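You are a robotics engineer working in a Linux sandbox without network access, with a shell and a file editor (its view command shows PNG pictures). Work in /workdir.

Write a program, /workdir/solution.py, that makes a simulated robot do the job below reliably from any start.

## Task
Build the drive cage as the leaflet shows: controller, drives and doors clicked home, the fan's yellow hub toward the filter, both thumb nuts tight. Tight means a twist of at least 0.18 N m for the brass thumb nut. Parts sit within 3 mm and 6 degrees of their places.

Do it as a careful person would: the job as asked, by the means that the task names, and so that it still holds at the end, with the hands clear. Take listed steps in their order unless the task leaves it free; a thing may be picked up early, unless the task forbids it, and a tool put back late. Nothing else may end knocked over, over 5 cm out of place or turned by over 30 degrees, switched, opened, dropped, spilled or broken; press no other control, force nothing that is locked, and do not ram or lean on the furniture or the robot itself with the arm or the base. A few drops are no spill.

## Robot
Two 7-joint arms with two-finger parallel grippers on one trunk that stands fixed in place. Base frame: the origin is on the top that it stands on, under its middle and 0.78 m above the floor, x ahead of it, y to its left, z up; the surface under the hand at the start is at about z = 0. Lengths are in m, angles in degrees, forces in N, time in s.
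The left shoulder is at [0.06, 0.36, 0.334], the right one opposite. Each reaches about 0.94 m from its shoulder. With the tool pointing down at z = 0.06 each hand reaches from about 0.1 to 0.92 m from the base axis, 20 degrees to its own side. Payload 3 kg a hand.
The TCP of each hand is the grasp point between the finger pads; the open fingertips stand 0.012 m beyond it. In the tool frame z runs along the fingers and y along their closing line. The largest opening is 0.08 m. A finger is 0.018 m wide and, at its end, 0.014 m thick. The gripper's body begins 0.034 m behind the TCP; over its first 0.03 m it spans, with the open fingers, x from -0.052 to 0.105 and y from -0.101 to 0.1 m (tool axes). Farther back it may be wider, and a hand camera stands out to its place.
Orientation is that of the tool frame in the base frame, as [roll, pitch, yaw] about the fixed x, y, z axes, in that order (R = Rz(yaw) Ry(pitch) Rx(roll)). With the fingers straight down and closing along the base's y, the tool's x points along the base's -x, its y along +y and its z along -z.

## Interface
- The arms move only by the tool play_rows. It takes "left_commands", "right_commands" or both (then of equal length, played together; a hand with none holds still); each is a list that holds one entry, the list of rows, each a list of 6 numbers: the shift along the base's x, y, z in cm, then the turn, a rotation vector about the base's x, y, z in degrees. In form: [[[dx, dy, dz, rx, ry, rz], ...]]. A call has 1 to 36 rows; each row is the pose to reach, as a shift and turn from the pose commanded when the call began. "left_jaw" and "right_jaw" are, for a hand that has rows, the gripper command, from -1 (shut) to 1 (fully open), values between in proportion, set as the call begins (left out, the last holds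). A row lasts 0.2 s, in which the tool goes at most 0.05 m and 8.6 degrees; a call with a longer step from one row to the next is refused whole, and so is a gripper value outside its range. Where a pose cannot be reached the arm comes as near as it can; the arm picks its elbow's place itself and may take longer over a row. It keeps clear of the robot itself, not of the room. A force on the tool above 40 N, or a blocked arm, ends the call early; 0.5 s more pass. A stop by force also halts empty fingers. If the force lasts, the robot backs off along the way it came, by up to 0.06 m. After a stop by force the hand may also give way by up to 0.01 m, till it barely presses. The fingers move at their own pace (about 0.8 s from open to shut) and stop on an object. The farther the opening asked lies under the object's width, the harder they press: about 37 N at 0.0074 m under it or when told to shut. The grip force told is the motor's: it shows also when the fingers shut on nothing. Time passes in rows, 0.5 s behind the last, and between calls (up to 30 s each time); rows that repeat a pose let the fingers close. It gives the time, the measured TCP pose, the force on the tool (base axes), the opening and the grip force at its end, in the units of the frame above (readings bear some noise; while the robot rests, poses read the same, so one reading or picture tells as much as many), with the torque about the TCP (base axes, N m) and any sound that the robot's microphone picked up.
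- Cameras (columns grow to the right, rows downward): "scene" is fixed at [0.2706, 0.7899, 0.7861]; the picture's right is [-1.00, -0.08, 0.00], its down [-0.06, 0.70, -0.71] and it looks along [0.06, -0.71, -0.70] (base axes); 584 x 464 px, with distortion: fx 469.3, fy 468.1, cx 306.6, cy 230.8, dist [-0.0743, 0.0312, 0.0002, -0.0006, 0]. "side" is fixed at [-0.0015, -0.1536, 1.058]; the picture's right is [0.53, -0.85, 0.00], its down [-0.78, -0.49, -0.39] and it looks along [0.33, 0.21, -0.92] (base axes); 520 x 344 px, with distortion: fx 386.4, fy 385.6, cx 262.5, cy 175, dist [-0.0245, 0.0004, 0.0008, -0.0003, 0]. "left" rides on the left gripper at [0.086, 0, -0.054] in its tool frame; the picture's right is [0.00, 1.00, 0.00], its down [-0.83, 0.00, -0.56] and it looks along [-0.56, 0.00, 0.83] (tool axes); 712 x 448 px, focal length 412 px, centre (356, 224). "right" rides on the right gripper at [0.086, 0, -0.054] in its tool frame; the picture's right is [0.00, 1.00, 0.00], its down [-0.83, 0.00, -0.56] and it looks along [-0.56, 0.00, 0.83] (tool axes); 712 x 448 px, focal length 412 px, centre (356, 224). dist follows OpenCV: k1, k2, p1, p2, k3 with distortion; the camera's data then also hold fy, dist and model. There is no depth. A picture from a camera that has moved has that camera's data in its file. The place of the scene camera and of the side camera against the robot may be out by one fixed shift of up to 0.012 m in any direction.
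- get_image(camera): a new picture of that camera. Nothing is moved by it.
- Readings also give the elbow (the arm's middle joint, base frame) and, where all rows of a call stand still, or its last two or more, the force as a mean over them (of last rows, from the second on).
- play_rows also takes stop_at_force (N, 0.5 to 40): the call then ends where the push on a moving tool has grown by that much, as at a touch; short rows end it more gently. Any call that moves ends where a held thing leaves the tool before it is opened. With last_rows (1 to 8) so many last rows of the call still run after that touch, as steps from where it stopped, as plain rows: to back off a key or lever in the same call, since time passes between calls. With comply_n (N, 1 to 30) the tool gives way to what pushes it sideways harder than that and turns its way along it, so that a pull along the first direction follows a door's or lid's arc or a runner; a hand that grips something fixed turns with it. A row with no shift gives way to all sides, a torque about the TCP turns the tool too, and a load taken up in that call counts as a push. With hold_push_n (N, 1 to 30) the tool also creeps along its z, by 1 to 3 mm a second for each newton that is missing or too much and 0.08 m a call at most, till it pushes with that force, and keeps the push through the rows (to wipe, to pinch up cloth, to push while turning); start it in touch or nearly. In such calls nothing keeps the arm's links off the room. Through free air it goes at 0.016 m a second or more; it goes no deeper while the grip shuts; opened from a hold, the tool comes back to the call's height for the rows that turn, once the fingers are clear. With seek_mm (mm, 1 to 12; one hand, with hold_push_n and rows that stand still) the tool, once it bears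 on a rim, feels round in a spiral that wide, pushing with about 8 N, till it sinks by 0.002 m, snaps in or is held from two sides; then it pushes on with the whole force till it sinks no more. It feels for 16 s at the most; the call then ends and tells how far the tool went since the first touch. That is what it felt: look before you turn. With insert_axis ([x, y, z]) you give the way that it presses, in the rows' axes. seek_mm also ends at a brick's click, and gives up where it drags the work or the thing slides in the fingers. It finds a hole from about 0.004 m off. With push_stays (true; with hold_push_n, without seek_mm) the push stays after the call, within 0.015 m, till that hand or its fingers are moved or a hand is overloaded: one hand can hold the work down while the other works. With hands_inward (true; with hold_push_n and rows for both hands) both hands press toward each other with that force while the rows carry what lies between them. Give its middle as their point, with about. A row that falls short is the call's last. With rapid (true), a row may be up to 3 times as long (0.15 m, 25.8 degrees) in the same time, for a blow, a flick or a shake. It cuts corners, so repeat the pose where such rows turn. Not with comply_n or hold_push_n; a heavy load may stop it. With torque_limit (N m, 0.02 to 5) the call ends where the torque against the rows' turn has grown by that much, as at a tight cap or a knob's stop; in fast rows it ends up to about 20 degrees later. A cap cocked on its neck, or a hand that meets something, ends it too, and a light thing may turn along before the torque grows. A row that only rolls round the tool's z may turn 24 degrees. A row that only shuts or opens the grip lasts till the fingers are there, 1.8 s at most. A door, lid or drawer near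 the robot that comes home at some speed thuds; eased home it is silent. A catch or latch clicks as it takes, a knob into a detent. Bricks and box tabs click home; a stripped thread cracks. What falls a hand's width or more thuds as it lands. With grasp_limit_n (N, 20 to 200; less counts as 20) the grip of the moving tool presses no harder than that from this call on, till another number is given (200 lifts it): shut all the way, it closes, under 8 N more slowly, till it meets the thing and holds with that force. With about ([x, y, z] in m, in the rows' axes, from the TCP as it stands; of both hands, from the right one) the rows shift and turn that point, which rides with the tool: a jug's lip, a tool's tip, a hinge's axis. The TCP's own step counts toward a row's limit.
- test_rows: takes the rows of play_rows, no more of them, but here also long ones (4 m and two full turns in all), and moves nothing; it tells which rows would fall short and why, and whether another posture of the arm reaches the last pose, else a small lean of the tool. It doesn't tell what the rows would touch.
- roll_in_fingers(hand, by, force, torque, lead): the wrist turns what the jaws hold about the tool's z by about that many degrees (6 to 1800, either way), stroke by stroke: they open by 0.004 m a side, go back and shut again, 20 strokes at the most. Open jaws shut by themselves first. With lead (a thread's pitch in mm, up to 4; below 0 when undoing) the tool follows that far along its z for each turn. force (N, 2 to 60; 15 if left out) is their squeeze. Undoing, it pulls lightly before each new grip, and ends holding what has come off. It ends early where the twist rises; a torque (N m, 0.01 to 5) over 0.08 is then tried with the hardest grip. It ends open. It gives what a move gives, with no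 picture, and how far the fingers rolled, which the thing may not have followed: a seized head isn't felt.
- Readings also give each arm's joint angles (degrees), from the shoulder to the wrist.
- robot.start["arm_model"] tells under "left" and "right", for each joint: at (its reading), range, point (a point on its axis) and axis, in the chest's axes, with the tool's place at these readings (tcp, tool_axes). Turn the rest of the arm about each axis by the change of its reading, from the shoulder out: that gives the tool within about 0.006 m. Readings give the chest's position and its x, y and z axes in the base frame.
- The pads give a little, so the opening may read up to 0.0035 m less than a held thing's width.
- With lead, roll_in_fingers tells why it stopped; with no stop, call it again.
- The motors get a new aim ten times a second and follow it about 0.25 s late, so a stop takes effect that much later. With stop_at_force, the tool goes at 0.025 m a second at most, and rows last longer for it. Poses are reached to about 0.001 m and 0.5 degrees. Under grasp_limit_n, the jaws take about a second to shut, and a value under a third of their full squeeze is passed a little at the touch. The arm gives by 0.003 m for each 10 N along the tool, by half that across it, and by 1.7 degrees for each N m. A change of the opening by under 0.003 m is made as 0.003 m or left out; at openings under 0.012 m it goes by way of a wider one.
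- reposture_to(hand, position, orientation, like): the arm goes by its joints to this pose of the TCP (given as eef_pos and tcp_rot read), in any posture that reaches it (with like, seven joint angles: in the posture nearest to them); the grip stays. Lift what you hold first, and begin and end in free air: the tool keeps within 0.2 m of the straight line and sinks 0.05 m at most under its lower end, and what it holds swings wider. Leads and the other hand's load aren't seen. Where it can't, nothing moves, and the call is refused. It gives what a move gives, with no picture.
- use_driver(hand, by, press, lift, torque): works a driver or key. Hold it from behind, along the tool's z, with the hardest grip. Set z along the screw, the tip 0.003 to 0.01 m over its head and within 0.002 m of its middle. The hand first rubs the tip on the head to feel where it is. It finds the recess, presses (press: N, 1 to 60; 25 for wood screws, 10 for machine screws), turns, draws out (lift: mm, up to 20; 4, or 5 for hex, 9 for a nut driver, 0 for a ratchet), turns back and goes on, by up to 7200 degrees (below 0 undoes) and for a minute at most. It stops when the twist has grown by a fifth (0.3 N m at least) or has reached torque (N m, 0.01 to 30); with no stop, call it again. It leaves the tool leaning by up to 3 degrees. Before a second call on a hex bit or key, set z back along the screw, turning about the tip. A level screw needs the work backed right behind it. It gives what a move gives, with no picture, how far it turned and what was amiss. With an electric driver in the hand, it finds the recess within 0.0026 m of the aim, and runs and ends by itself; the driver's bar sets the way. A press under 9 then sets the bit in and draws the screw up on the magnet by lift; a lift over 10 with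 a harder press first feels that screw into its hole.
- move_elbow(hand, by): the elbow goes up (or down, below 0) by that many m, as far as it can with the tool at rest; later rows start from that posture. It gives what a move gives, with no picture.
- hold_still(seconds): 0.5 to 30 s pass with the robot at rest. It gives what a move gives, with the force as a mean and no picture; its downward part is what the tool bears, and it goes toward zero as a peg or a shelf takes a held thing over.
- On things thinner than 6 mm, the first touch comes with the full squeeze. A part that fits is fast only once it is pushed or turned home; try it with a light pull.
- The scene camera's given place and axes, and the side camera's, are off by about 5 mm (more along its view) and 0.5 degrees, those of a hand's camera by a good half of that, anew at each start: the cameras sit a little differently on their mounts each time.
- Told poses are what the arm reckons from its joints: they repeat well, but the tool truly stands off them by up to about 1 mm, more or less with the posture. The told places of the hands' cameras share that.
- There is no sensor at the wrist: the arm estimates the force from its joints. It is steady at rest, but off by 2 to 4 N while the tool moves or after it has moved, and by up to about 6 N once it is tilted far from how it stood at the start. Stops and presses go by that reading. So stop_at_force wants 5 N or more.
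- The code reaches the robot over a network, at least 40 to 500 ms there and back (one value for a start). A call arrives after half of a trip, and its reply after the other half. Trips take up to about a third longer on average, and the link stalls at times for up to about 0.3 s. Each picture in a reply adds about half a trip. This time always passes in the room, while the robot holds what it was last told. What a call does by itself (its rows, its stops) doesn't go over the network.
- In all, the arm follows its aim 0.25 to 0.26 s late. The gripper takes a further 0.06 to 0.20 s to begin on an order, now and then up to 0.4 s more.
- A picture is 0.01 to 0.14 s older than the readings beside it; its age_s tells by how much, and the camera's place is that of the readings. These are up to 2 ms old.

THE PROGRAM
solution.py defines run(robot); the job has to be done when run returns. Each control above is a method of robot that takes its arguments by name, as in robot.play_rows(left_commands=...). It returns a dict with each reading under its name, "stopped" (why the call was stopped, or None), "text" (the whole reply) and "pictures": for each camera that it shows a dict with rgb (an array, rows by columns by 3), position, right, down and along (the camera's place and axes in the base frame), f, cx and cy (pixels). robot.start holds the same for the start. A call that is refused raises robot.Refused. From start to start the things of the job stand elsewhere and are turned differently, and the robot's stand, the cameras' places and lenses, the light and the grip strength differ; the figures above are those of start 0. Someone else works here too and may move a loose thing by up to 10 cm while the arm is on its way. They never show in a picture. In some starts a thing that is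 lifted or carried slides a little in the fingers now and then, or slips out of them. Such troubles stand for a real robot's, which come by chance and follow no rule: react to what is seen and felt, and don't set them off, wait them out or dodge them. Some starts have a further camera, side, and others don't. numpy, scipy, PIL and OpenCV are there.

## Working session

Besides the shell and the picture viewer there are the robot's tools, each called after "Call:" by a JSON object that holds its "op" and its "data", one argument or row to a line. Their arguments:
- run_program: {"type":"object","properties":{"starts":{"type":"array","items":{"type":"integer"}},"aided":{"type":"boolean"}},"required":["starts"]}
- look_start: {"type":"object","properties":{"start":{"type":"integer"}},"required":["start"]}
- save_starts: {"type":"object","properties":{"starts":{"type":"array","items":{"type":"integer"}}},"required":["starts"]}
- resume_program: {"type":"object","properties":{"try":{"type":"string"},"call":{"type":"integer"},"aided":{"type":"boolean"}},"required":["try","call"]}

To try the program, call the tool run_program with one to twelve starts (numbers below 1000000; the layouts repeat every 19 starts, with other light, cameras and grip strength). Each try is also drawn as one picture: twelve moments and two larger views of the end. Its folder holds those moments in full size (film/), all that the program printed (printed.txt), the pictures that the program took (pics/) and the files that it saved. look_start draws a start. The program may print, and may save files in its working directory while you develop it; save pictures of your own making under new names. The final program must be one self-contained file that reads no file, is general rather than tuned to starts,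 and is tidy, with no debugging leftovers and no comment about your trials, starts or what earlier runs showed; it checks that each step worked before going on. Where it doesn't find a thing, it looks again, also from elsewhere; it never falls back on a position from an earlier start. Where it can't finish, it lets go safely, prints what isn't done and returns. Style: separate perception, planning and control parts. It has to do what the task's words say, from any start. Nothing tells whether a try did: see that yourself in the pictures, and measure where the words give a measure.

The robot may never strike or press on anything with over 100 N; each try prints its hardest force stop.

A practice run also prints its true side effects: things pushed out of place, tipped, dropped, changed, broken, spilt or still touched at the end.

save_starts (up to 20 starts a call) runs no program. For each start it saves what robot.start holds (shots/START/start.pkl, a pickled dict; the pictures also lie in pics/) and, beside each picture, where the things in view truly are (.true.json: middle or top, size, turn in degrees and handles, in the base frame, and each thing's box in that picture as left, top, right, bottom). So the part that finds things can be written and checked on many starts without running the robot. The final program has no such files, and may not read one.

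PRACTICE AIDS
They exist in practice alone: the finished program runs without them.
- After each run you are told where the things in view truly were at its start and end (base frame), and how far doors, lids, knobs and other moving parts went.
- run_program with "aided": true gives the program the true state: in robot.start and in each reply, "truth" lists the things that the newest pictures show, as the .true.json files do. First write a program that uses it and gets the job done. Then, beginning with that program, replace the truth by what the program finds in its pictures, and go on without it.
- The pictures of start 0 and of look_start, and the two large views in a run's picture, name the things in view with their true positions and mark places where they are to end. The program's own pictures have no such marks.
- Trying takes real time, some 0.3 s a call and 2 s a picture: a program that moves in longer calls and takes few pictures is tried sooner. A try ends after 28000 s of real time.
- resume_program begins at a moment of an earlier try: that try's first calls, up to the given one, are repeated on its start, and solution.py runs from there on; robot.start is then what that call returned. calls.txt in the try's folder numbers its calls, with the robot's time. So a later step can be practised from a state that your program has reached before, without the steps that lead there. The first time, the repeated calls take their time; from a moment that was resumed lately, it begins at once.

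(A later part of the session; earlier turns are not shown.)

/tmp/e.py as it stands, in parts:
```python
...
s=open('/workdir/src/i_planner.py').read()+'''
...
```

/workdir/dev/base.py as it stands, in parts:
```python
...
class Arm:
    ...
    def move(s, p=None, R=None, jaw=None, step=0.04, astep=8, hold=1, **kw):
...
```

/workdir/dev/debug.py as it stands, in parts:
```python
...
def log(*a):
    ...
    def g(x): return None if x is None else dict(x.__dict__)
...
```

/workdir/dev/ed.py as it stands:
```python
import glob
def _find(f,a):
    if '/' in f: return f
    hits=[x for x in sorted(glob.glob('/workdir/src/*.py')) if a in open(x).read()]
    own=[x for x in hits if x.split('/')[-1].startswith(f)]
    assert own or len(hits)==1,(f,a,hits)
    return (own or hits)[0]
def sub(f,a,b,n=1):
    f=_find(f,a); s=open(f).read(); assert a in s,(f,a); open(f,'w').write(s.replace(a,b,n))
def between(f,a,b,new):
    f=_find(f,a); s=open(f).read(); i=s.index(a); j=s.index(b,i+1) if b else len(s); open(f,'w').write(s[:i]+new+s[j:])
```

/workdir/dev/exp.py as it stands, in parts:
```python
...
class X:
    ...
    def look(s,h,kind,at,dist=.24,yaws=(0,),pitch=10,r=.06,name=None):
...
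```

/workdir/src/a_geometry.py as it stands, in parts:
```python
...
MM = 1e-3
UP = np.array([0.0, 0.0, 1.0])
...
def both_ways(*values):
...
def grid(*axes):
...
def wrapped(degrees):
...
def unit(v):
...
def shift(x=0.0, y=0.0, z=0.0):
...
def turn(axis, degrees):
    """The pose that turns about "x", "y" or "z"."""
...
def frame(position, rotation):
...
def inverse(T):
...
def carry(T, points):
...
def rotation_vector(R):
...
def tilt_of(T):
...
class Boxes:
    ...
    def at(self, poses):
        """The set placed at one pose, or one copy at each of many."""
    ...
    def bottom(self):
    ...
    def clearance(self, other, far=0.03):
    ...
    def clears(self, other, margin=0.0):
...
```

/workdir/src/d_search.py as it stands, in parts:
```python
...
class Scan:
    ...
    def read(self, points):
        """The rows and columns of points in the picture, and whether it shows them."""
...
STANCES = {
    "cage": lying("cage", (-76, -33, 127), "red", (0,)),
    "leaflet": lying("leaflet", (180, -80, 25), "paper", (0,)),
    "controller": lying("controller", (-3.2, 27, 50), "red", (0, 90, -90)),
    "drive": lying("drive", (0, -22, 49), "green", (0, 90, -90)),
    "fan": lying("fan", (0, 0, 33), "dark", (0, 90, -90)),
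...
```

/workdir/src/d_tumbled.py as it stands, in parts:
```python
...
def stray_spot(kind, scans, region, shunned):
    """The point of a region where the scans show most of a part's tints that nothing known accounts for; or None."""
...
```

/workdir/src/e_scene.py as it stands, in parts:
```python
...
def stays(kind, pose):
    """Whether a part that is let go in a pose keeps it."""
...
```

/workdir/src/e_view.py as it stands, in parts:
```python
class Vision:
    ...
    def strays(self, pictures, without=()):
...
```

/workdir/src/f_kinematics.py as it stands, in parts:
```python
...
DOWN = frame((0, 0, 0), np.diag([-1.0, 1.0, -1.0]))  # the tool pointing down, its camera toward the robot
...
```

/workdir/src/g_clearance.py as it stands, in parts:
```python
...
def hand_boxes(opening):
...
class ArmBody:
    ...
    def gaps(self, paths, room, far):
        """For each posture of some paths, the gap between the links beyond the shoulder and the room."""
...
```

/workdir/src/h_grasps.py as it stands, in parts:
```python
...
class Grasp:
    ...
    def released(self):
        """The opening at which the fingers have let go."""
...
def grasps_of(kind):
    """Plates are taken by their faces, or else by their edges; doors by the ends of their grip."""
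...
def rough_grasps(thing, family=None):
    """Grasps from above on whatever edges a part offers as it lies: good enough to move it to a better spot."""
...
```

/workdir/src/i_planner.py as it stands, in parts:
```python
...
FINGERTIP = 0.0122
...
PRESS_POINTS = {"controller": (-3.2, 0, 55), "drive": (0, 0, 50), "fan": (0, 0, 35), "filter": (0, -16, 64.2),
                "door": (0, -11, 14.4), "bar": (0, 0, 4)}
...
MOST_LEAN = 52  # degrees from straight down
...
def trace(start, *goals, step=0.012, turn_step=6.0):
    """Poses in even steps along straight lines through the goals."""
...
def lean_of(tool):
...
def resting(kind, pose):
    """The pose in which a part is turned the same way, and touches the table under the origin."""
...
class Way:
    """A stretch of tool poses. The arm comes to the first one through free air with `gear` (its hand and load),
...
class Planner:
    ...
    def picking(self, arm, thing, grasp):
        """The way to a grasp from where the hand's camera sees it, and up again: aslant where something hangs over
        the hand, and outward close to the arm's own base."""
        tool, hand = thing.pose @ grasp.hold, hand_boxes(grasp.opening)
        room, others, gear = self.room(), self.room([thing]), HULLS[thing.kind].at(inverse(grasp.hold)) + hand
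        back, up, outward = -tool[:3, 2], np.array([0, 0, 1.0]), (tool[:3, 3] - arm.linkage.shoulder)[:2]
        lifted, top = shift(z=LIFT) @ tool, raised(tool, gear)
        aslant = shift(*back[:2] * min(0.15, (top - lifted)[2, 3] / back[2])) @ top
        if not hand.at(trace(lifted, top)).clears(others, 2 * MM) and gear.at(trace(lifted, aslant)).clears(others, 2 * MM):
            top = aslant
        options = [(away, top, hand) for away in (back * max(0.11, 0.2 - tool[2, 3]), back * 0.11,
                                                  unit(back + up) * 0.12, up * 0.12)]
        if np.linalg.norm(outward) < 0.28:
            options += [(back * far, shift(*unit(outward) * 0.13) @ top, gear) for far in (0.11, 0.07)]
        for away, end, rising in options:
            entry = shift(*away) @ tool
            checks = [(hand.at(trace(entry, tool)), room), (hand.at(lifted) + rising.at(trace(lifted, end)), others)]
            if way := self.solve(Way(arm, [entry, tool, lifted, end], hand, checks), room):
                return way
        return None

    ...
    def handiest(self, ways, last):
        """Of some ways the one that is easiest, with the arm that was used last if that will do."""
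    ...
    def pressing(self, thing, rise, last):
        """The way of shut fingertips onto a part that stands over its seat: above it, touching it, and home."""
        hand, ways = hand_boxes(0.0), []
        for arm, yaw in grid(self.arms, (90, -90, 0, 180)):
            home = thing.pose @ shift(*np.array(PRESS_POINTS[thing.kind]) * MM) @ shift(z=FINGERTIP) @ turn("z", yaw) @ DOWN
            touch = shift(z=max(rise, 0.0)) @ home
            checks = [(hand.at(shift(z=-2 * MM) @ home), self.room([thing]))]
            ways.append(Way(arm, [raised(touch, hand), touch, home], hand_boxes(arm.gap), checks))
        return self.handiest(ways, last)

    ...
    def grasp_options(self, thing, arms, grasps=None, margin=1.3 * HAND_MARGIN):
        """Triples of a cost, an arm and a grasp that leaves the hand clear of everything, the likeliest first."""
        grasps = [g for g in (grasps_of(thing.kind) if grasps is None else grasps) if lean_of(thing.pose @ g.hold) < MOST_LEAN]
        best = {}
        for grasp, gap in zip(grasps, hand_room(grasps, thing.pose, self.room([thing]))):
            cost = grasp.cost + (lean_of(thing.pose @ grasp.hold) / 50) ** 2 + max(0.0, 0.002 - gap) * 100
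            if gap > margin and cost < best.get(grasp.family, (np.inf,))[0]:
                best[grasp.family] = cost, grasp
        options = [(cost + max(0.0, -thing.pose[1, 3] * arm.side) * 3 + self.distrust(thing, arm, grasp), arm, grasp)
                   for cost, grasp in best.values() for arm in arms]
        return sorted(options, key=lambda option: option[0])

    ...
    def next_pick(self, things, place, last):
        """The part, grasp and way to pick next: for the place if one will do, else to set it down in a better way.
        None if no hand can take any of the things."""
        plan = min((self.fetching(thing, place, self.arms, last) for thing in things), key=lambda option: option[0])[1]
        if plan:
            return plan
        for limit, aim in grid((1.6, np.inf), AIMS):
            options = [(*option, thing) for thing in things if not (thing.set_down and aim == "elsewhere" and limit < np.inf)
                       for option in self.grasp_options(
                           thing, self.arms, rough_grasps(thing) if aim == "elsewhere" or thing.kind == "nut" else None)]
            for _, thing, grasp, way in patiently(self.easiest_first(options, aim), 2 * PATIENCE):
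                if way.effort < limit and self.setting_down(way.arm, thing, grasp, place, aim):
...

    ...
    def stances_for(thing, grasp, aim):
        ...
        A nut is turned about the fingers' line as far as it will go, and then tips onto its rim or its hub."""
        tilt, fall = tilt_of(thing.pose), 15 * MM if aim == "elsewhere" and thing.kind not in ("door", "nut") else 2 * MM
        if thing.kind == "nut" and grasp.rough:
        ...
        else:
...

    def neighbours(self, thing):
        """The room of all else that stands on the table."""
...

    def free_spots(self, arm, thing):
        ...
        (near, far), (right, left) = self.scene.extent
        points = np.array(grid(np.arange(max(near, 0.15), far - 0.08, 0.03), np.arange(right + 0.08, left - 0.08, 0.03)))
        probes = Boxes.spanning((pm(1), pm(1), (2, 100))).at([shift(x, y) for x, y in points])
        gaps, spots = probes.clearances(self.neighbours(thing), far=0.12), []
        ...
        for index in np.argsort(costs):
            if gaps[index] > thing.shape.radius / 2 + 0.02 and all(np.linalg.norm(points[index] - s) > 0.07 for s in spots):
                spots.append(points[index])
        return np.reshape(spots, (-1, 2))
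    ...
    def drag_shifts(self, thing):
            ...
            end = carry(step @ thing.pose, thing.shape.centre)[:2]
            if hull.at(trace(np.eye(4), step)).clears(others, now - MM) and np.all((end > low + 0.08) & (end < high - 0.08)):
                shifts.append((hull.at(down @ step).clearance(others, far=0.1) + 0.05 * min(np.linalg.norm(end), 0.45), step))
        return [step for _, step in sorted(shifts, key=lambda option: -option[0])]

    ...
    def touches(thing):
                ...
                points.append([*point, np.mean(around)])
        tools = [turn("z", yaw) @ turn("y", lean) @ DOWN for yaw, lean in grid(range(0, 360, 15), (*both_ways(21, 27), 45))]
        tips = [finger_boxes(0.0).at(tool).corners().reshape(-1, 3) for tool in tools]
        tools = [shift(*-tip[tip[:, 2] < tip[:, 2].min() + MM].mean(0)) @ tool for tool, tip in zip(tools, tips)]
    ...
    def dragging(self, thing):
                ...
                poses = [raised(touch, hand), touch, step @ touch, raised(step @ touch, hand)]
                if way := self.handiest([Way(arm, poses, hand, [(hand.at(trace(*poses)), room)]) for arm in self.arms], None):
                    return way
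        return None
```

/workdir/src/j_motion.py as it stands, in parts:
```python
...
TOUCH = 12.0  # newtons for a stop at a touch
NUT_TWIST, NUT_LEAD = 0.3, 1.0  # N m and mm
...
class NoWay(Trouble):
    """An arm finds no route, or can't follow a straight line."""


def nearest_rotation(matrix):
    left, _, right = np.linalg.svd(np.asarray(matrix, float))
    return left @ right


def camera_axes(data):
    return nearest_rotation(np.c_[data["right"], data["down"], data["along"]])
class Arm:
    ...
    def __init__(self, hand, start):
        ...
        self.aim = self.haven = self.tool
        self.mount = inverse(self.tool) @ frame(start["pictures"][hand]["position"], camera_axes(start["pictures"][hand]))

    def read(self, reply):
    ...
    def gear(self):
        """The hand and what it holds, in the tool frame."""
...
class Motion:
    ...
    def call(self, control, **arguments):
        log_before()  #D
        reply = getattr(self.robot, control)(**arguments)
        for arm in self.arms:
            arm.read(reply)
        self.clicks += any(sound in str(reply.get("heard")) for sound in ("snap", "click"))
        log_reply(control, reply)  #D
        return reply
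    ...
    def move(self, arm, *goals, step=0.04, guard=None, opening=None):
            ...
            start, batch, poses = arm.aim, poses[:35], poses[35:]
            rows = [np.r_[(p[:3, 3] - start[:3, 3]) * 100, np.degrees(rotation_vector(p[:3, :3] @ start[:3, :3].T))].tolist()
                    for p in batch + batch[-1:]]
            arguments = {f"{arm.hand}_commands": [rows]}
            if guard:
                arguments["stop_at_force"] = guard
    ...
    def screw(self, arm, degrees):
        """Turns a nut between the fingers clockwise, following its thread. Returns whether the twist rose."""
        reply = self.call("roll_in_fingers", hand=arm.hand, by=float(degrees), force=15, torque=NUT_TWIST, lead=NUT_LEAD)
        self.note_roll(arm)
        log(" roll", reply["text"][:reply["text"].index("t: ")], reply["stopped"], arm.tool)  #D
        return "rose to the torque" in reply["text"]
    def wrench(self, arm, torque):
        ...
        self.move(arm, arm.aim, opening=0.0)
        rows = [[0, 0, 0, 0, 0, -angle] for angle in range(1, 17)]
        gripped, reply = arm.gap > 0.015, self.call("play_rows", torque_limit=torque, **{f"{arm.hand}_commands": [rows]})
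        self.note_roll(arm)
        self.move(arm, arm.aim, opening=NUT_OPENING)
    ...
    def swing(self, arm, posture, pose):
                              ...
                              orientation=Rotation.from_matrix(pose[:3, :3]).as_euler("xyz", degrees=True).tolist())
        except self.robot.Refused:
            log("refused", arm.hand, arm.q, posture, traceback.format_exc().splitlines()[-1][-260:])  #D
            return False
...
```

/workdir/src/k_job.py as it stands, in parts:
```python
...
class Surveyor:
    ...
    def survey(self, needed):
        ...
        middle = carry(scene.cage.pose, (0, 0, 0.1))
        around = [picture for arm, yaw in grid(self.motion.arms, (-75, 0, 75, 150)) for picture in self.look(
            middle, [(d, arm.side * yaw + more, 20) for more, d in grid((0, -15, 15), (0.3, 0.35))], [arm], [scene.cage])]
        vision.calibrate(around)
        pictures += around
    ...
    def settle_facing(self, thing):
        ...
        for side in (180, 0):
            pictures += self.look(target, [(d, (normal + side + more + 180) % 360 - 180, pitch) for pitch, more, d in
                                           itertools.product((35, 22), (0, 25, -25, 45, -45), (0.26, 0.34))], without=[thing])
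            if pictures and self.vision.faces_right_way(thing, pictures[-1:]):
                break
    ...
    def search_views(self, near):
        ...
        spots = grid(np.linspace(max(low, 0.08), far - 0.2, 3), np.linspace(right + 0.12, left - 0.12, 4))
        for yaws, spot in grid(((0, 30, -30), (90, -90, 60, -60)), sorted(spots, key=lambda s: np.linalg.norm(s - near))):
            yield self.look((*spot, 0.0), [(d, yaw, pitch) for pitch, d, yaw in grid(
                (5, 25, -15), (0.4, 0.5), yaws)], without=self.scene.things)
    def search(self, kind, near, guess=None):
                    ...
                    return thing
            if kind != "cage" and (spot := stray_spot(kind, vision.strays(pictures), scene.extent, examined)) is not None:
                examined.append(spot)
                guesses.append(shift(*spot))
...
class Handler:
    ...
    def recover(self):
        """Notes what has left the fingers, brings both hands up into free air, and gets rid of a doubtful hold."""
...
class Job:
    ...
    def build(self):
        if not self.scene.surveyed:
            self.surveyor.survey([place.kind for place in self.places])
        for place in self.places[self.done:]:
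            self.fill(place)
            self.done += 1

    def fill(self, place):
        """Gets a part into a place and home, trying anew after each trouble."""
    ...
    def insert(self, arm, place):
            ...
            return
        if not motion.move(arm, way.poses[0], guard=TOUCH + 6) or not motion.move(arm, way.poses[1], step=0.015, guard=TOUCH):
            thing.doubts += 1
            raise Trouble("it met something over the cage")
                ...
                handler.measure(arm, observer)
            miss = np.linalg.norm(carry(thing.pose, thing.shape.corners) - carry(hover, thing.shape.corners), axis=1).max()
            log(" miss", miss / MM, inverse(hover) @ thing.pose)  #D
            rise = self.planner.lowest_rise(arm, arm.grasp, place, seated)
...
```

```bash
cd /workdir && cp -r src /tmp/src_before_tidy2 && cat > /tmp/tidy2.py <<'EOF'
exec(open('/workdir/dev/ed.py').read())
# planner
sub('i_', '''        back, up, outward = -tool[:3, 2], np.array([0, 0, 1.0]), (tool[:3, 3] - arm.linkage.shoulder)[:2]
''', '''        back, outward = -tool[:3, 2], (tool[:3, 3] - arm.linkage.shoulder)[:2]
''')
sub('i_', '''        if not hand.at(trace(lifted, top)).clears(others, 2 * MM) and gear.at(trace(lifted, aslant)).clears(others, 2 * MM):
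''', '''        if (not hand.at(trace(lifted, top)).clears(others, 2 * MM)
                and gear.at(trace(lifted, aslant)).clears(others, 2 * MM)):
''')
sub('i_', 'unit(back + up) * 0.12, up * 0.12)]', 'unit(back + UP) * 0.12, UP * 0.12)]')
sub('i_', '''        hand, ways = hand_boxes(0.0), []
        for arm, yaw in grid(self.arms, (90, -90, 0, 180)):
            home = thing.pose @ shift(*np.array(PRESS_POINTS[thing.kind]) * MM) @ shift(z=FINGERTIP) @ turn("z", yaw) @ DOWN
''', '''        hand, point, ways = hand_boxes(0.0), np.array(PRESS_POINTS[thing.kind]) * MM + FINGERTIP * UP, []
        for arm, yaw in grid(self.arms, (90, -90, 0, 180)):
            home = thing.pose @ shift(*point) @ turn("z", yaw) @ DOWN
''')
sub('i_', '''        grasps = [g for g in (grasps_of(thing.kind) if grasps is None else grasps) if lean_of(thing.pose @ g.hold) < MOST_LEAN]
        best = {}
''', '''        grasps = grasps_of(thing.kind) if grasps is None else grasps
        grasps, best = [grasp for grasp in grasps if lean_of(thing.pose @ grasp.hold) < MOST_LEAN], {}
''')
sub('i_', '''            options = [(*option, thing) for thing in things if not (thing.set_down and aim == "elsewhere" and limit < np.inf)
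                       for option in self.grasp_options(
                           thing, self.arms, rough_grasps(thing) if aim == "elsewhere" or thing.kind == "nut" else None)]
''', '''            rough, options = aim == "elsewhere" or place.kind == "nut", []
            for thing in things:
                if not (thing.set_down and aim == "elsewhere" and limit < np.inf):
                    grasps = rough_grasps(thing) if rough else None
                    options += [(*option, thing) for option in self.grasp_options(thing, self.arms, grasps)]
''')
between('i_', '''        tilt, fall = tilt_of(thing.pose), 15''', '''    def neighbours(self, thing):''', '''        tilt, anyhow = tilt_of(thing.pose), aim == "elsewhere"
        if thing.kind == "nut" and grasp.rough:
            limit = {"ready": 62, "upright": min(105, tilt - 30), "elsewhere": 181}[aim]
            poses = [resting("nut", turn("y", lean) @ DOWN @ inverse(grasp.hold)) for lean in range(-50, 51, 2)]
            poses = sorted((p for p in poses if tilt_of(p) < limit and (not anyhow or stays("nut", p))), key=tilt_of)
        else:
            limit = {"ready": 45 if thing.kind == "door" else 95, "upright": tilt - 10, "elsewhere": tilt + 10}[aim]
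            poses = [s.pose for s in sorted(STANCES[thing.kind], key=lambda s: s.tilt) if s.steady and s.tilt < limit]
            if anyhow and tilt > 20:
                poses.append(resting(thing.kind, thing.pose))
        hand, fall = hand_boxes(grasp.released()), 15 * MM if anyhow and thing.kind not in ("door", "nut") else 2 * MM
        poses = (p for p in poses if lean_of(p @ grasp.hold) < MOST_LEAN and hand.at(p @ grasp.hold).bottom() > -fall)
        return list(itertools.islice(poses, 1 if thing.kind == "nut" else None))

''')
sub('i_', '''        points = np.array(grid(np.arange(max(near, 0.15), far - 0.08, 0.03), np.arange(right + 0.08, left - 0.08, 0.03)))
''', '''        xs, ys = np.arange(max(near, 0.15), far - 0.08, 0.03), np.arange(right + 0.08, left - 0.08, 0.03)
        points = np.array(grid(xs, ys))
''')
sub('i_', '''            if gaps[index] > thing.shape.radius / 2 + 0.02 and all(np.linalg.norm(points[index] - s) > 0.07 for s in spots):
''', '''            apart = all(np.linalg.norm(points[index] - spot) > 0.07 for spot in spots)
            if apart and gaps[index] > thing.shape.radius / 2 + 0.02:
''')
sub('i_', '''            if hull.at(trace(np.eye(4), step)).clears(others, now - MM) and np.all((end > low + 0.08) & (end < high - 0.08)):
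                shifts.append((hull.at(down @ step).clearance(others, far=0.1) + 0.05 * min(np.linalg.norm(end), 0.45), step))
''', '''            on_table = np.all((end > low + 0.08) & (end < high - 0.08))
            if on_table and hull.at(trace(np.eye(4), step)).clears(others, now - MM):
                gap = hull.at(down @ step).clearance(others, far=0.1)
                shifts.append((gap + 0.05 * min(np.linalg.norm(end), 0.45), step))
''')
sub('i_', '''        tools = [turn("z", yaw) @ turn("y", lean) @ DOWN for yaw, lean in grid(range(0, 360, 15), (*both_ways(21, 27), 45))]
''', '''        leans = (*both_ways(21, 27), 45)
        tools = [turn("z", yaw) @ turn("y", lean) @ DOWN for yaw, lean in grid(range(0, 360, 15), leans)]
''')
sub('i_', '''                if way := self.handiest([Way(arm, poses, hand, [(hand.at(trace(*poses)), room)]) for arm in self.arms], None):
''', '''                checks = [(hand.at(trace(*poses)), room)]
                if way := self.handiest([Way(arm, poses, hand, checks) for arm in self.arms], None):
''')
# motion
sub('j_', '''        self.mount = inverse(self.tool) @ frame(start["pictures"][hand]["position"], camera_axes(start["pictures"][hand]))
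''', '''        camera = start["pictures"][hand]
        self.mount = inverse(self.tool) @ frame(camera["position"], camera_axes(camera))
''')
sub('j_', '''def camera_axes(data):''', '''def row_between(start, pose):
    """A row for play_rows: the shift in centimetres and the rotation vector in degrees."""
    spin = rotation_vector(pose[:3, :3] @ start[:3, :3].T)
    return np.r_[100 * (pose - start)[:3, 3], np.degrees(spin)].tolist()


def camera_axes(data):''')
between('j_', '''            rows = [np.r_[(p[:3, 3] - start''', '''            if guard:''', '''            arguments = {f"{arm.hand}_commands": [[row_between(start, pose) for pose in batch + batch[-1:]]]}
''')
sub('j_', '''        reply = self.call("roll_in_fingers", hand=arm.hand, by=float(degrees), force=15, torque=NUT_TWIST, lead=NUT_LEAD)
''', '''        reply = self.call("roll_in_fingers", hand=arm.hand, by=float(degrees), force=15, torque=NUT_TWIST,
                          lead=NUT_LEAD)
''')
sub('j_', '''        rows = [[0, 0, 0, 0, 0, -angle] for angle in range(1, 17)]
        gripped, reply = arm.gap > 0.015, self.call("play_rows", torque_limit=torque, **{f"{arm.hand}_commands": [rows]})
''', '''        gripped, rows = arm.gap > 0.015, [[0, 0, 0, 0, 0, -angle] for angle in range(1, 17)]
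        reply = self.call("play_rows", torque_limit=torque, **{f"{arm.hand}_commands": [rows]})
''')
sub('j_', '''    """An arm finds no route, or can't follow a straight line."""
''', '''    """An arm finds no route, or can't follow a straight line."""


class Refusal(Trouble):
    """The robot refused a call, and nothing has moved."""
''')
sub('j_', '''        reply = getattr(self.robot, control)(**arguments)
''', '''        try:
            reply = getattr(self.robot, control)(**arguments)
        except self.robot.Refused as refusal:
            raise Refusal(f"the robot refused {control}: {refusal}") from refusal
''')
sub('j_', '''        except self.robot.Refused:
            log("refused"''', '''        except Refusal:
            log("refused"''')
# job
sub('k_', '''        around = [picture for arm, yaw in grid(self.motion.arms, (-75, 0, 75, 150)) for picture in self.look(
            middle, [(d, arm.side * yaw + more, 20) for more, d in grid((0, -15, 15), (0.3, 0.35))], [arm], [scene.cage])]
''', '''        around = []
        for arm, yaw in grid(self.motion.arms, (-75, 0, 75, 150)):
            views = [(d, arm.side * yaw + more, 20) for more, d in grid((0, -15, 15), (0.3, 0.35))]
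            around += self.look(middle, views, [arm], [scene.cage])
''')
sub('k_', '''            pictures += self.look(target, [(d, (normal + side + more + 180) % 360 - 180, pitch) for pitch, more, d in
                                           itertools.product((35, 22), (0, 25, -25, 45, -45), (0.26, 0.34))], without=[thing])
''', '''            views = [(d, wrapped(normal + side + more), pitch)
                     for pitch, more, d in grid((35, 22), both_ways(25, 45), (0.26, 0.34))]
            pictures += self.look(target, views, without=[thing])
''')
sub('k_', '''        for yaws, spot in grid(((0, 30, -30), (90, -90, 60, -60)), sorted(spots, key=lambda s: np.linalg.norm(s - near))):
''', '''        spots.sort(key=lambda spot: np.linalg.norm(spot - near))
        for yaws, spot in grid(((0, 30, -30), (90, -90, 60, -60)), spots):
''')
sub('k_', '''            if kind != "cage" and (spot := stray_spot(kind, vision.strays(pictures), scene.extent, examined)) is not None:
''', '''            spot = None if kind == "cage" else stray_spot(kind, vision.strays(pictures), scene.extent, examined)
            if spot is not None:
''')
sub('k_', '''        if not motion.move(arm, way.poses[0], guard=TOUCH + 6) or not motion.move(arm, way.poses[1], step=0.015, guard=TOUCH):
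''', '''        if not (motion.move(arm, way.poses[0], guard=TOUCH + 6)
                and motion.move(arm, way.poses[1], step=0.015, guard=TOUCH)):
''')
sub('k_', '''            miss = np.linalg.norm(carry(thing.pose, thing.shape.corners) - carry(hover, thing.shape.corners), axis=1).max()
''', '''            corners = thing.shape.corners
            miss = np.linalg.norm(carry(thing.pose, corners) - carry(hover, corners), axis=1).max()
''')
sub('k_', '''        if not self.scene.surveyed:
            self.surveyor.survey([place.kind for place in self.places])
        for place in self.places[self.done:]:
            self.fill(place)
            self.done += 1
''', '''        if not self.scene.surveyed:  #D
            self.survey()  #D
        self.survey()  #F
        for place in self.places[self.done:]:
            self.fill(place)
            self.done += 1

    def survey(self):
        """Finds everything, beginning anew once after a trouble."""
        needed = [place.kind for place in self.places]
        try:
            self.surveyor.survey(needed)
        except Trouble as trouble:
            log("TROUBLE", trouble)  #D
            print(f"Looking again: {trouble}")
            self.handler.recover()
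            self.scene.things.clear()
            self.scene.surveyed = False
            self.surveyor.survey(needed)
''') if False else None
EOF
python3 /tmp/tidy2.py; cat src/e_scene.py src/e_view.py
```

```text
# --- What is known of the table.

def hull_boxes(kind):
    """The room that a thing takes up."""
    if kind == "cage":
        walls = [wall for s in (-1, 1) for wall in ((pm(106), (30.8 * s, 40.2 * s), (0, RIM)),
                                                    ((93 * s, 106 * s), pm(40), (0, RIM)))]
        return Boxes.spanning((pm(106), pm(40.2), (0, 100)), (pm(124), pm(52), (0, 13)), *walls, *[
            span for x, y in STUDS for span in (((x - 6.5, x + 6.5), (y - 9, y + 9), (RIM, POST_TOP)),
                                                ((x - 3, x + 3), (y - 3, y + 3), (RIM, STUD_TOP)))])
    if kind == "drive":
        return Boxes.spanning((pm(3.5), pm(35), pm(50)))
    if kind == "leaflet":
        return (Boxes.spanning((pm(212), (-30, 4), (0, 303))).at(shift(y=-0.093) @ turn("x", -28.4) @ turn("z", 180))
                + Boxes.spanning((pm(212), (-40, 100), (0, 90)), (pm(212), (20, 100), (90, 200))))
    return Boxes.around(SHAPES[kind])


HULLS = {kind: hull_boxes(kind) for kind in SHAPES}
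MAST = (Boxes.spanning((pm(52), pm(52), (-20, 52)), (pm(53), pm(38), (30, 90)), (pm(25), pm(25), (95, 900)),
                       rounding=15)
        + Boxes.spanning(((-85, 77), pm(28), (78, 116)), rounding=8))
LEAST_MERIT = 0.16  # a match that is borne out by less than this is no find


class Thing:
    """Something on the table. `place` is set once it sits in the cage."""

    def __init__(self, kind, pose, merit=1.0):
        self.kind, self.shape, self.pose, self.merit, self.place = kind, SHAPES[kind], pose, merit, None
        self.facing_known = self.tight = self.hard_to_see = self.inspected = False
        self.tries, self.doubts = [], 0  # the grasps that failed on it, and the troubles since it was picked
        self.set_down = []  # the poses in which it was laid on the table

    def boxes(self):
        return HULLS[self.kind].at(self.pose)


def refine(kind, pose, sights, radii=(6, 3, 2)):
    """Fits the pose of something that rests on the table."""
    if kind not in PARTS:
        wider = () if kind == "cage" else (3 * radii[0], 2 * radii[0])
        return fit_pose(SHAPES[kind], pose, sights, (15, 15, 0.3, 0.1, 0.1, 5), radii=wider + radii)
    lean = 2.5 if kind in ("door", "nut") else 1
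    return fit_pose(SHAPES[kind], pose, sights, (6, 6, 3, lean, lean, 6), radii=radii)


def stances_near(kind, pose):
    """The poses close to a given one in which a part is exactly in a stance, on the table or on a rest."""
    for stance in STANCES[kind]:
        level = pose @ inverse(stance.pose)
        base = min(stance.bases, key=lambda height: abs(pose[2, 3] - stance.pose[2, 3] - height))
        if tilt_of(level) < (30 if kind == "door" else 15) and abs(pose[2, 3] - stance.pose[2, 3] - base) < 12 * MM:
            mark = carry(level, stance.mark) - carry(turn("z", heading(level)), stance.mark)
            yield stance.placed(*mark[:2], base, heading(level))


def stays(kind, pose):
    """Whether a part that is let go in a pose keeps it."""
    return any(gap_between(pose, exact)[1] < 3 for exact in stances_near(kind, pose))


def settle(kind, pose, sights, radii):
    """The best fit of a loose part near a pose. One that has it exactly in a stance is preferred."""
    def exact(near):
        starts = [*stances_near(kind, near), *(stances_near(kind, near @ turn("y", 180)) if kind == "nut" else ())]
        return max((fit_pose(SHAPES[kind], start, sights, (5, 5, 0.1, 0.2, 0.2, 5), radii) for start in starts),
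                   key=lambda fit: fit.support - 0.04 * (gap_between(near, fit.pose)[1] > 90), default=None)

    best, allowance = exact(pose), 0.1 if kind in ("door", "nut") else 0.2
    if best and best.support > 0.8:
        return best
    free = refine(kind, pose, sights, radii)
    best = max(filter(None, (best, exact(free.pose))), key=lambda fit: fit.support, default=None)
    return best if best and best.support > free.support - allowance else free


def table_extent(scans, middle, limits):
    """The x and y ranges of the table around a point of it: as far as the scans show its grey."""
    axes = [np.arange(low, high, 0.005) for low, high in limits]
    x, y = np.meshgrid(*axes, indexing="ij")
    grey, gold, known = np.zeros(x.shape), np.zeros(x.shape), np.zeros(x.shape, bool)
    for scan in scans:
        at, seen = scan.read(np.stack([x, y, np.zeros(x.shape)], -1))
        grey = np.maximum(grey, seen * scan.tint(at, TINTS.index("table")))
        gold, known = np.maximum(gold, seen * scan.tint(at, TINTS.index("gold"))), known | seen
    extent = []
    for axis, band in ((0, np.abs(y - middle[1]) < 0.4), (1, np.abs(x - middle[0]) < 0.25)):
        count = (known & band).sum(1 - axis)
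        fence = (axis == 1) & ((gold * band).sum(1 - axis) > 0.18 * count)
        off = (count > 20) & (((grey * band).sum(1 - axis) < 0.35 * count) | fence)
        edges, (low, high) = axes[axis][off], limits[axis]
        extent.append((edges[edges < middle[axis] - 0.2].max(initial=low) + 0.025,
                       edges[edges > middle[axis] + 0.2].min(initial=high) - 0.025))
    return extent


def clutter(scans, extent, known):
    """Points of the table that no scan shows bare, and that the room of the known things doesn't account for."""
    x, y = np.meshgrid(*[np.arange(low, high, 0.005) for low, high in extent], indexing="ij")
    points, bare = np.stack([x, y, np.zeros(x.shape)], -1), np.zeros(x.shape)
    for scan in scans:
        at, seen = scan.read(points)
        bare = np.maximum(bare, seen * scan.tint(at, TINTS.index("table")))
    points = points[::3, ::3][ndimage.binary_opening(bare < 0.3, np.ones((3, 3)))[::3, ::3]]
    return points[Boxes.dots(points).clearances(known) > 0.02]


def sights_of(point, scans):
    """The sights of the few nearest scans that show a point."""
    showing = [scan.sight for scan in scans if scan.sight.picture.shows(
        scan.sight.picture.project(carry(scan.to_camera, point)), -20)]
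    return sorted(showing, key=lambda sight: np.linalg.norm(sight.camera[:3, 3] - point))[:6] or [scans[0].sight]


def find(kind, scans, region, occupied, count=1):
    """The best matches for a kind of thing in a region, each as (merit, pose). None lies in `occupied` room."""
    base, shape, candidates = 0.0 if kind in ("cage", "leaflet") else 0.008, SHAPES[kind], []
    more = {"fan": 20, "filter": 8}.get(kind, 3)  # these have no telling colour
    for index, stance in enumerate(STANCES[kind]):
        usual = index == 0 or kind == "door"
        candidates += [(score * (1.0 if usual else 0.85), pose)
                       for score, pose in stance.search(scans, region, base, occupied, count + (more if usual else 1))
                       if HULLS[kind].at(pose).clearance(occupied) > -5 * MM]
    fitted, found = [], []
    for score, pose in sorted(candidates, key=lambda c: -c[0])[:4 + more + 5 * count]:
        sights = sights_of(carry(pose, shape.centre), scans)
        fit = refine(kind, pose, sights)
        if 0.3 < fit.support < 0.7 and shape.radius < 0.1:
            fit = max([fit] + [refine(kind, swivelled(pose, yaw), sights) for yaw in (-8, 8)], key=lambda f: f.support)
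        fitted.append((score * fit.support * fit.count / (fit.count + 0.12 * len(shape.points)), fit.pose))
    for merit, pose in sorted(fitted, key=lambda c: -c[0]):
        if len(found) < count and merit > LEAST_MERIT and HULLS[kind].at(pose).clearance(occupied) > -3 * MM:
            found.append((merit, pose))
            occupied = occupied + HULLS[kind].grown(6 if kind == "drive" else 0).at(pose)
    return found


def rivals_of(thing):
    """The poses in which a plate has much the same outline and look, but is the wrong way round."""
    lying, middle = int(tilt_of(thing.pose) > 45), shift(x=thing.shape.solids[0].centre[0])
    axes = {"controller": "z" + "xy" * lying, "drive": "y" * lying, "fan": "z"}.get(thing.kind, "")
    return [thing.pose @ middle @ turn(axis, 180) @ inverse(middle) for axis in axes]


def colour_evidence(shape, pose, rival, sights):
    """How many pixels speak for a pose by their hue, and how many for its rival."""
    def chroma(rgb):
        level = rgb.mean(1, keepdims=True)
        return (rgb - level) / (level + 8)

    votes = []
    for sight in sights:
        picture = sight.picture
        corners = picture.project(carry(inverse(sight.camera) @ pose, shape.corners))
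        low, high = (np.clip(c, 0, picture.size).astype(int) for c in (corners.min(0), corners.max(0)))
        pixels = np.stack(np.meshgrid(np.arange(low[0], high[0], 2), np.arange(low[1], high[1], 2)), -1).reshape(-1, 2)
        (_, body, _, ours), (_, rival_body, _, theirs) = (sight.render([(shape, p)] + sight.others, pixels)
                                                          for p in (pose, rival))
        rgb = picture.rgb[pixels[:, 1], pixels[:, 0]]
        ours, theirs, seen = chroma(ours), chroma(theirs), chroma(rgb)
        glare = (rgb.mean(1) > 120) & (np.linalg.norm(seen, axis=1) < 0.4)
        telling = (body == 0) & (rival_body == 0) & (np.linalg.norm(ours - theirs, axis=1) > 0.4) & ~glare
        votes += list(np.sum((seen - 0.4 * (ours + theirs)) * (ours - theirs), 1)[telling] > 0)
    return sum(votes), len(votes) - sum(votes)


class Scene:
    """The things on the table, as far as they have been seen."""

    def __init__(self):
        self.things, self.lost = [], []
        self.extent = ((-0.05, 0.85), (-0.72, 0.75))
        self.surveyed, self.clutter = False, np.zeros((0, 3))

    def of_kind(self, kind):
        return [thing for thing in self.things if thing.kind == kind]

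    @property
    def cage(self):
        return self.of_kind("cage")[0]

    def parts(self):
        return [thing for thing in self.things if thing.kind in PARTS]

    def next_to(self, things):
        """The other loose parts that lie close to some things."""
        room = sum((thing.boxes() for thing in things), NO_BOXES)
        return [t for t in self.parts() if t not in things and t.place is None and not t.boxes().clears(room, 0.04)]

    def occupant(self, place):
        return next((thing for thing in self.things if thing.place is place), None)

    def lose(self, thing):
        self.things.remove(thing)
        self.lost.append(thing)

    def landing(self, thing):
        """Where a thing would be if it came straight down: on the cage, or just over the table."""
        on_cage = not Boxes.dots(np.r_[thing.pose[:2, 3], 0.05][None]).clears(self.cage.boxes())
        return shift(z=min(0.0, (RIM if on_cage else 12) * MM - thing.boxes().bottom())) @ thing.pose

    def solid_room(self, without=()):
        """The room that no other part can be in."""
        solid = [thing for thing in self.things if thing not in without and not thing.kind.endswith("rest")]
        return sum((thing.boxes() for thing in solid), MAST.grown(-10))

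    def boxes(self, without=()):
        """All that an arm must keep clear of. What lies beyond the table's edges is unknown, and so is the
        table itself before it has been surveyed."""
        (_, far), (right, left) = np.array(self.extent) / MM
        right = min(right - 150, -560) if self.surveyed else -560
        room = Boxes.spanning((pm(2000), pm(2000), (-200, -0.6 if self.surveyed else 170)),
                              (pm(2000), (right - 500, right), pm(2000)), (pm(2000), (left + 150, 2000), (0, 200)),
                              ((far + 60, 2000), pm(2000), (0, 500)), ((-2000, -300), pm(2000), pm(2000)))
        if not self.of_kind("leaflet"):
            room = room + Boxes.spanning(((520, 1000), pm(2000), (0, 270)))
        return sum((thing.boxes() for thing in self.things if thing not in without), room + MAST)


class Vision:
    """Keeps the scene up to date from pictures."""

    def __init__(self, scene):
        self.scene = scene
        self.mounts, self.told, self.greys, self.fingers = {}, {}, {}, {}

    def sight(self, picture, without=()):
        bodies = [(thing.shape, thing.pose) for thing in self.scene.things if thing not in without]
        return Sight(picture, picture.tool @ self.mounts[picture.hand], bodies + picture.hands)

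    def scans(self, pictures, without=()):
        scans = [Scan(self.sight(picture, without), self.scene.extent) for picture in pictures]
        for thing in self.scene.things:
            if thing not in without:
                self.explain(scans, thing)
        return scans

    @staticmethod
    def explain(scans, thing):
        if not thing.kind.endswith("rest"):
            for scan in scans:
                scan.explain(thing.shape, thing.pose)

    def learn_camera(self, hand, told, pictures):
        """Takes a camera's colour cast from raw pictures of the table, and its place on the hand from the fingers,
        which alone stay sharp in the mean of the pictures."""
        self.greys[hand] = np.median([table_colour(picture.rgb) for picture in pictures], axis=0)
        for picture in pictures:
            picture.balance(self.greys[hand])
        self.told[hand], self.fingers[hand] = told, copy.copy(pictures[0])
        self.fingers[hand].rgb = np.mean([picture.rgb for picture in pictures], axis=0)
        self.mounts[hand] = find_mount(told, self.fingers[hand])

    def calibrate(self, pictures):
        """Refines the cameras' places and the cage's from pictures of the cage from different sides."""
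        cage, poses = self.scene.cage, []
        for hand in self.mounts:
            sights = [self.sight(picture, [cage]) for picture in pictures if picture.hand == hand]
            self.mounts[hand], pose = fit_mount(self.mounts[hand], self.told[hand], self.fingers[hand], sights,
                                                cage.pose, (6, 4, 3, 2, 2))
            log("mount", hand, inverse(self.told[hand]) @ self.mounts[hand], "cage", pose)  #D
            poses.append(pose)
        cage.pose = blend(*poses, [0.5])[0]

    def discover(self, scans, kind, count):
        """Adds up to `count` things of a kind to the scene; returns them."""
        found = []
        while len(found) < count:
            matches = find(kind, scans, self.scene.extent, self.scene.solid_room(), count - len(found))
            for merit, pose in matches:
                if merit > 0.7 * matches[0][0]:
                    found.append(Thing(kind, pose, merit))
                    if rivals_of(found[-1]):
                        self.faces_right_way(found[-1], [scan.sight.picture for scan in scans])
                    self.scene.things.append(found[-1])
                    self.explain(scans, found[-1])
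                    for scan in scans:
                        scan.sight.others.append((found[-1].shape, found[-1].pose))
            if not matches:
                break
        return found

    def polish(self, thing, pictures):
        """Fits a thing again once its neighbours are known; its merit becomes how well the pictures bear it out."""
        fit = settle(thing.kind, thing.pose, [self.sight(picture, [thing]) for picture in pictures], (4, 2, 2))
        thing.pose, thing.merit = fit.pose, fit.support * min(1.0, fit.count / (0.4 * len(thing.shape.points)))

    def find_rests(self, pictures):
        """Adds the rests that the parts stand on."""
        for kind, (name, (x, y)) in RESTS.items():
            pose, sights = self.scene.of_kind(kind)[0].pose, [self.sight(picture) for picture in pictures]
            guesses = [shift(*pose[:2, 3]) @ turn("z", heading(pose) + flip) @ shift(x * MM, y * MM)
                       for flip in (0, 180)]
            fit = max((refine(name, guess, sights) for guess in guesses), key=lambda f: f.support)
            if fit.support > 0.4:
                self.scene.things.append(Thing(name, fit.pose, fit.support))

    def track(self, thing, pictures):
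        """Fits a loose thing anew in close pictures. Returns whether it is still there."""
        sights = [self.sight(picture, [thing]) for picture in pictures]
        fit = settle(thing.kind, thing.pose, sights, (8, 4, 3, 2))
        for dx, dy, yaw in ((0, 0, 0), (4, 0, 0), (-4, 0, 0), (0, 4, 0), (0, -4, 0), (0, 0, 8), (0, 0, -8)):
            if fit.support < 0.7:
                guess = shift(dx * MM, dy * MM) @ swivelled(thing.pose, yaw)
                other = settle(thing.kind, guess, sights, (14, 8, 4, 3, 2))
                fit = other if other.support > fit.support + 0.08 else fit
        log("track", thing.kind, fit.support, fit.count, inverse(thing.pose) @ fit.pose)  #D
        distance, angle = gap_between(thing.pose, fit.pose)
        gone = len(fit.outlines[-1].ids) > 20 and Fit(fit.pose, fit.outlines[-1:]).support < 0.2
        if gone or fit.support < (0.42 if distance < 4 * MM and angle < 5 else 0.62) or fit.count < 25:
            return False
        thing.pose, thing.merit = fit.pose, fit.support
        return True

    def strays(self, pictures, without=()):
        return [Strays(self.sight(picture, without), self.scene.extent) for picture in pictures]

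    def find_fallen(self, kind, pictures, guess, known=None):
        """A part that lies anyhow near a guessed pose in close pictures, or None. It may be the `known` one."""
        scans = self.strays(pictures, [known])
        fit = locate(kind, scans, guess, self.scene.solid_room([known]))
        log("fallen", kind, guess, fit and (fit.support, fit.count), fit and fit.pose)  #D
        if fit is None or fit.support < 0.6 or fit.count < 50:
            return None
        exact = settle(kind, fit.pose, [scan.sight for scan in scans], (4, 2, 2))
        return Thing(kind, (exact if exact.support > fit.support - 0.07 else fit).pose, fit.support)

    def faces_right_way(self, thing, pictures, surely=True):
        """Settles which way round a plate is: by a clear lead, or else by any. Returns False where the pictures don't
        tell."""
        sights = [self.sight(picture, [thing]) for picture in pictures]
        lead, factor = (25, 2.5) if surely else (10, 1.2)
        for _ in range(3):
            votes = [(*colour_evidence(thing.shape, thing.pose, rival, sights), rival) for rival in rivals_of(thing)]
            log("facing", thing.kind, [vote[:2] for vote in votes])  #D
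            better = [(contra - pro, rival) for pro, contra, rival in votes if contra > lead + factor * pro]
            if not better:
                return all(pro > lead + factor * contra for pro, contra, _ in votes)
            thing.pose = settle(thing.kind, max(better, key=lambda option: option[0])[1], sights, (4, 2, 2)).pose
        return False

    def anchored(self, picture, without=()):
        """A sight whose camera pose is corrected by where the cage shows in it."""
        cage = self.scene.cage
        fit = fit_pose(CAGE, cage.pose, [self.sight(picture, [cage])], (0.6, 0.6, 0.6, 0.12, 0.12, 0.12), (4, 2))
        sight = self.sight(picture, without)
        if fit.count > 40:
            sight.camera = cage.pose @ inverse(fit.pose) @ sight.camera
        log(" anchor", picture.hand, fit.support, fit.count, inverse(cage.pose) @ fit.pose)  #D
        return sight

    def rise_in_place(self, thing, pictures):
        """How far over its seat the pictures show a part in its place; None if they don't show it there."""
        sights, best = [self.anchored(picture, [thing]) for picture in pictures], None
        for sight in sights:
            sight.others.append((CAGE_DEPTHS, self.scene.cage.pose))
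        for rise in np.arange(0, thing.place.entry + 0.004, 0.006):
            fit = fit_pose(thing.shape, shift(z=rise) @ thing.pose, sights, (1, 1, 4, 1, 1.5, 1), (8, 4, 2))
            if fit.count > 40 and fit.support > (best.support + 0.03 if best else 0.62):
                best = fit
                if fit.support > 0.8:
                    break
        log(" check", best and (best.support, best.count), best and inverse(thing.pose) @ best.pose)  #D
        return best and best.pose[2, 3] - thing.pose[2, 3]

    @staticmethod
    def held_pose(thing, tool, sights, anew):
        """The fit of a held part. With `anew` it may have slid between the pads, or turned far about them."""
        axes = tool[:3, :3]
        fit = fit_pose(thing.shape, thing.pose, sights, (1, 0.5, 1, 0.5, 1.2, 0.5), (4, 2, 2), axes)
        pivot = tool @ shift(*np.clip(pinched(thing.kind, inverse(tool) @ thing.pose), -0.008, 0.008))
        guesses = [(0, 0, 0, 10), (0, 0, -4, 6), (0, 0, 4, 6), *grid((0, -8, 8), (0, 8, 16), (0, -12, 12), [20]),
                   *[(0, dz, side * angle, 16) for angle in range(24, 91, 13) for side in (-1, 1) for dz in (0, 4)]]
        for rank, (dx, dz, angle, radius) in enumerate(guesses if anew else []):
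            if fit.support > (0.9 if rank < 3 else 0.7):
                break
            guess = pivot @ shift(dx * MM, 0, dz * MM) @ turn("y", angle) @ inverse(pivot) @ thing.pose
            other = fit_pose(thing.shape, guess, sights, (5, 0.7, 5, 0.8, 8, 0.8), (radius, radius // 2, 3, 2), axes)
            if other.support > fit.support + 0.04 and other.count > 0.5 * fit.count:
                fit = other
        return fit
```

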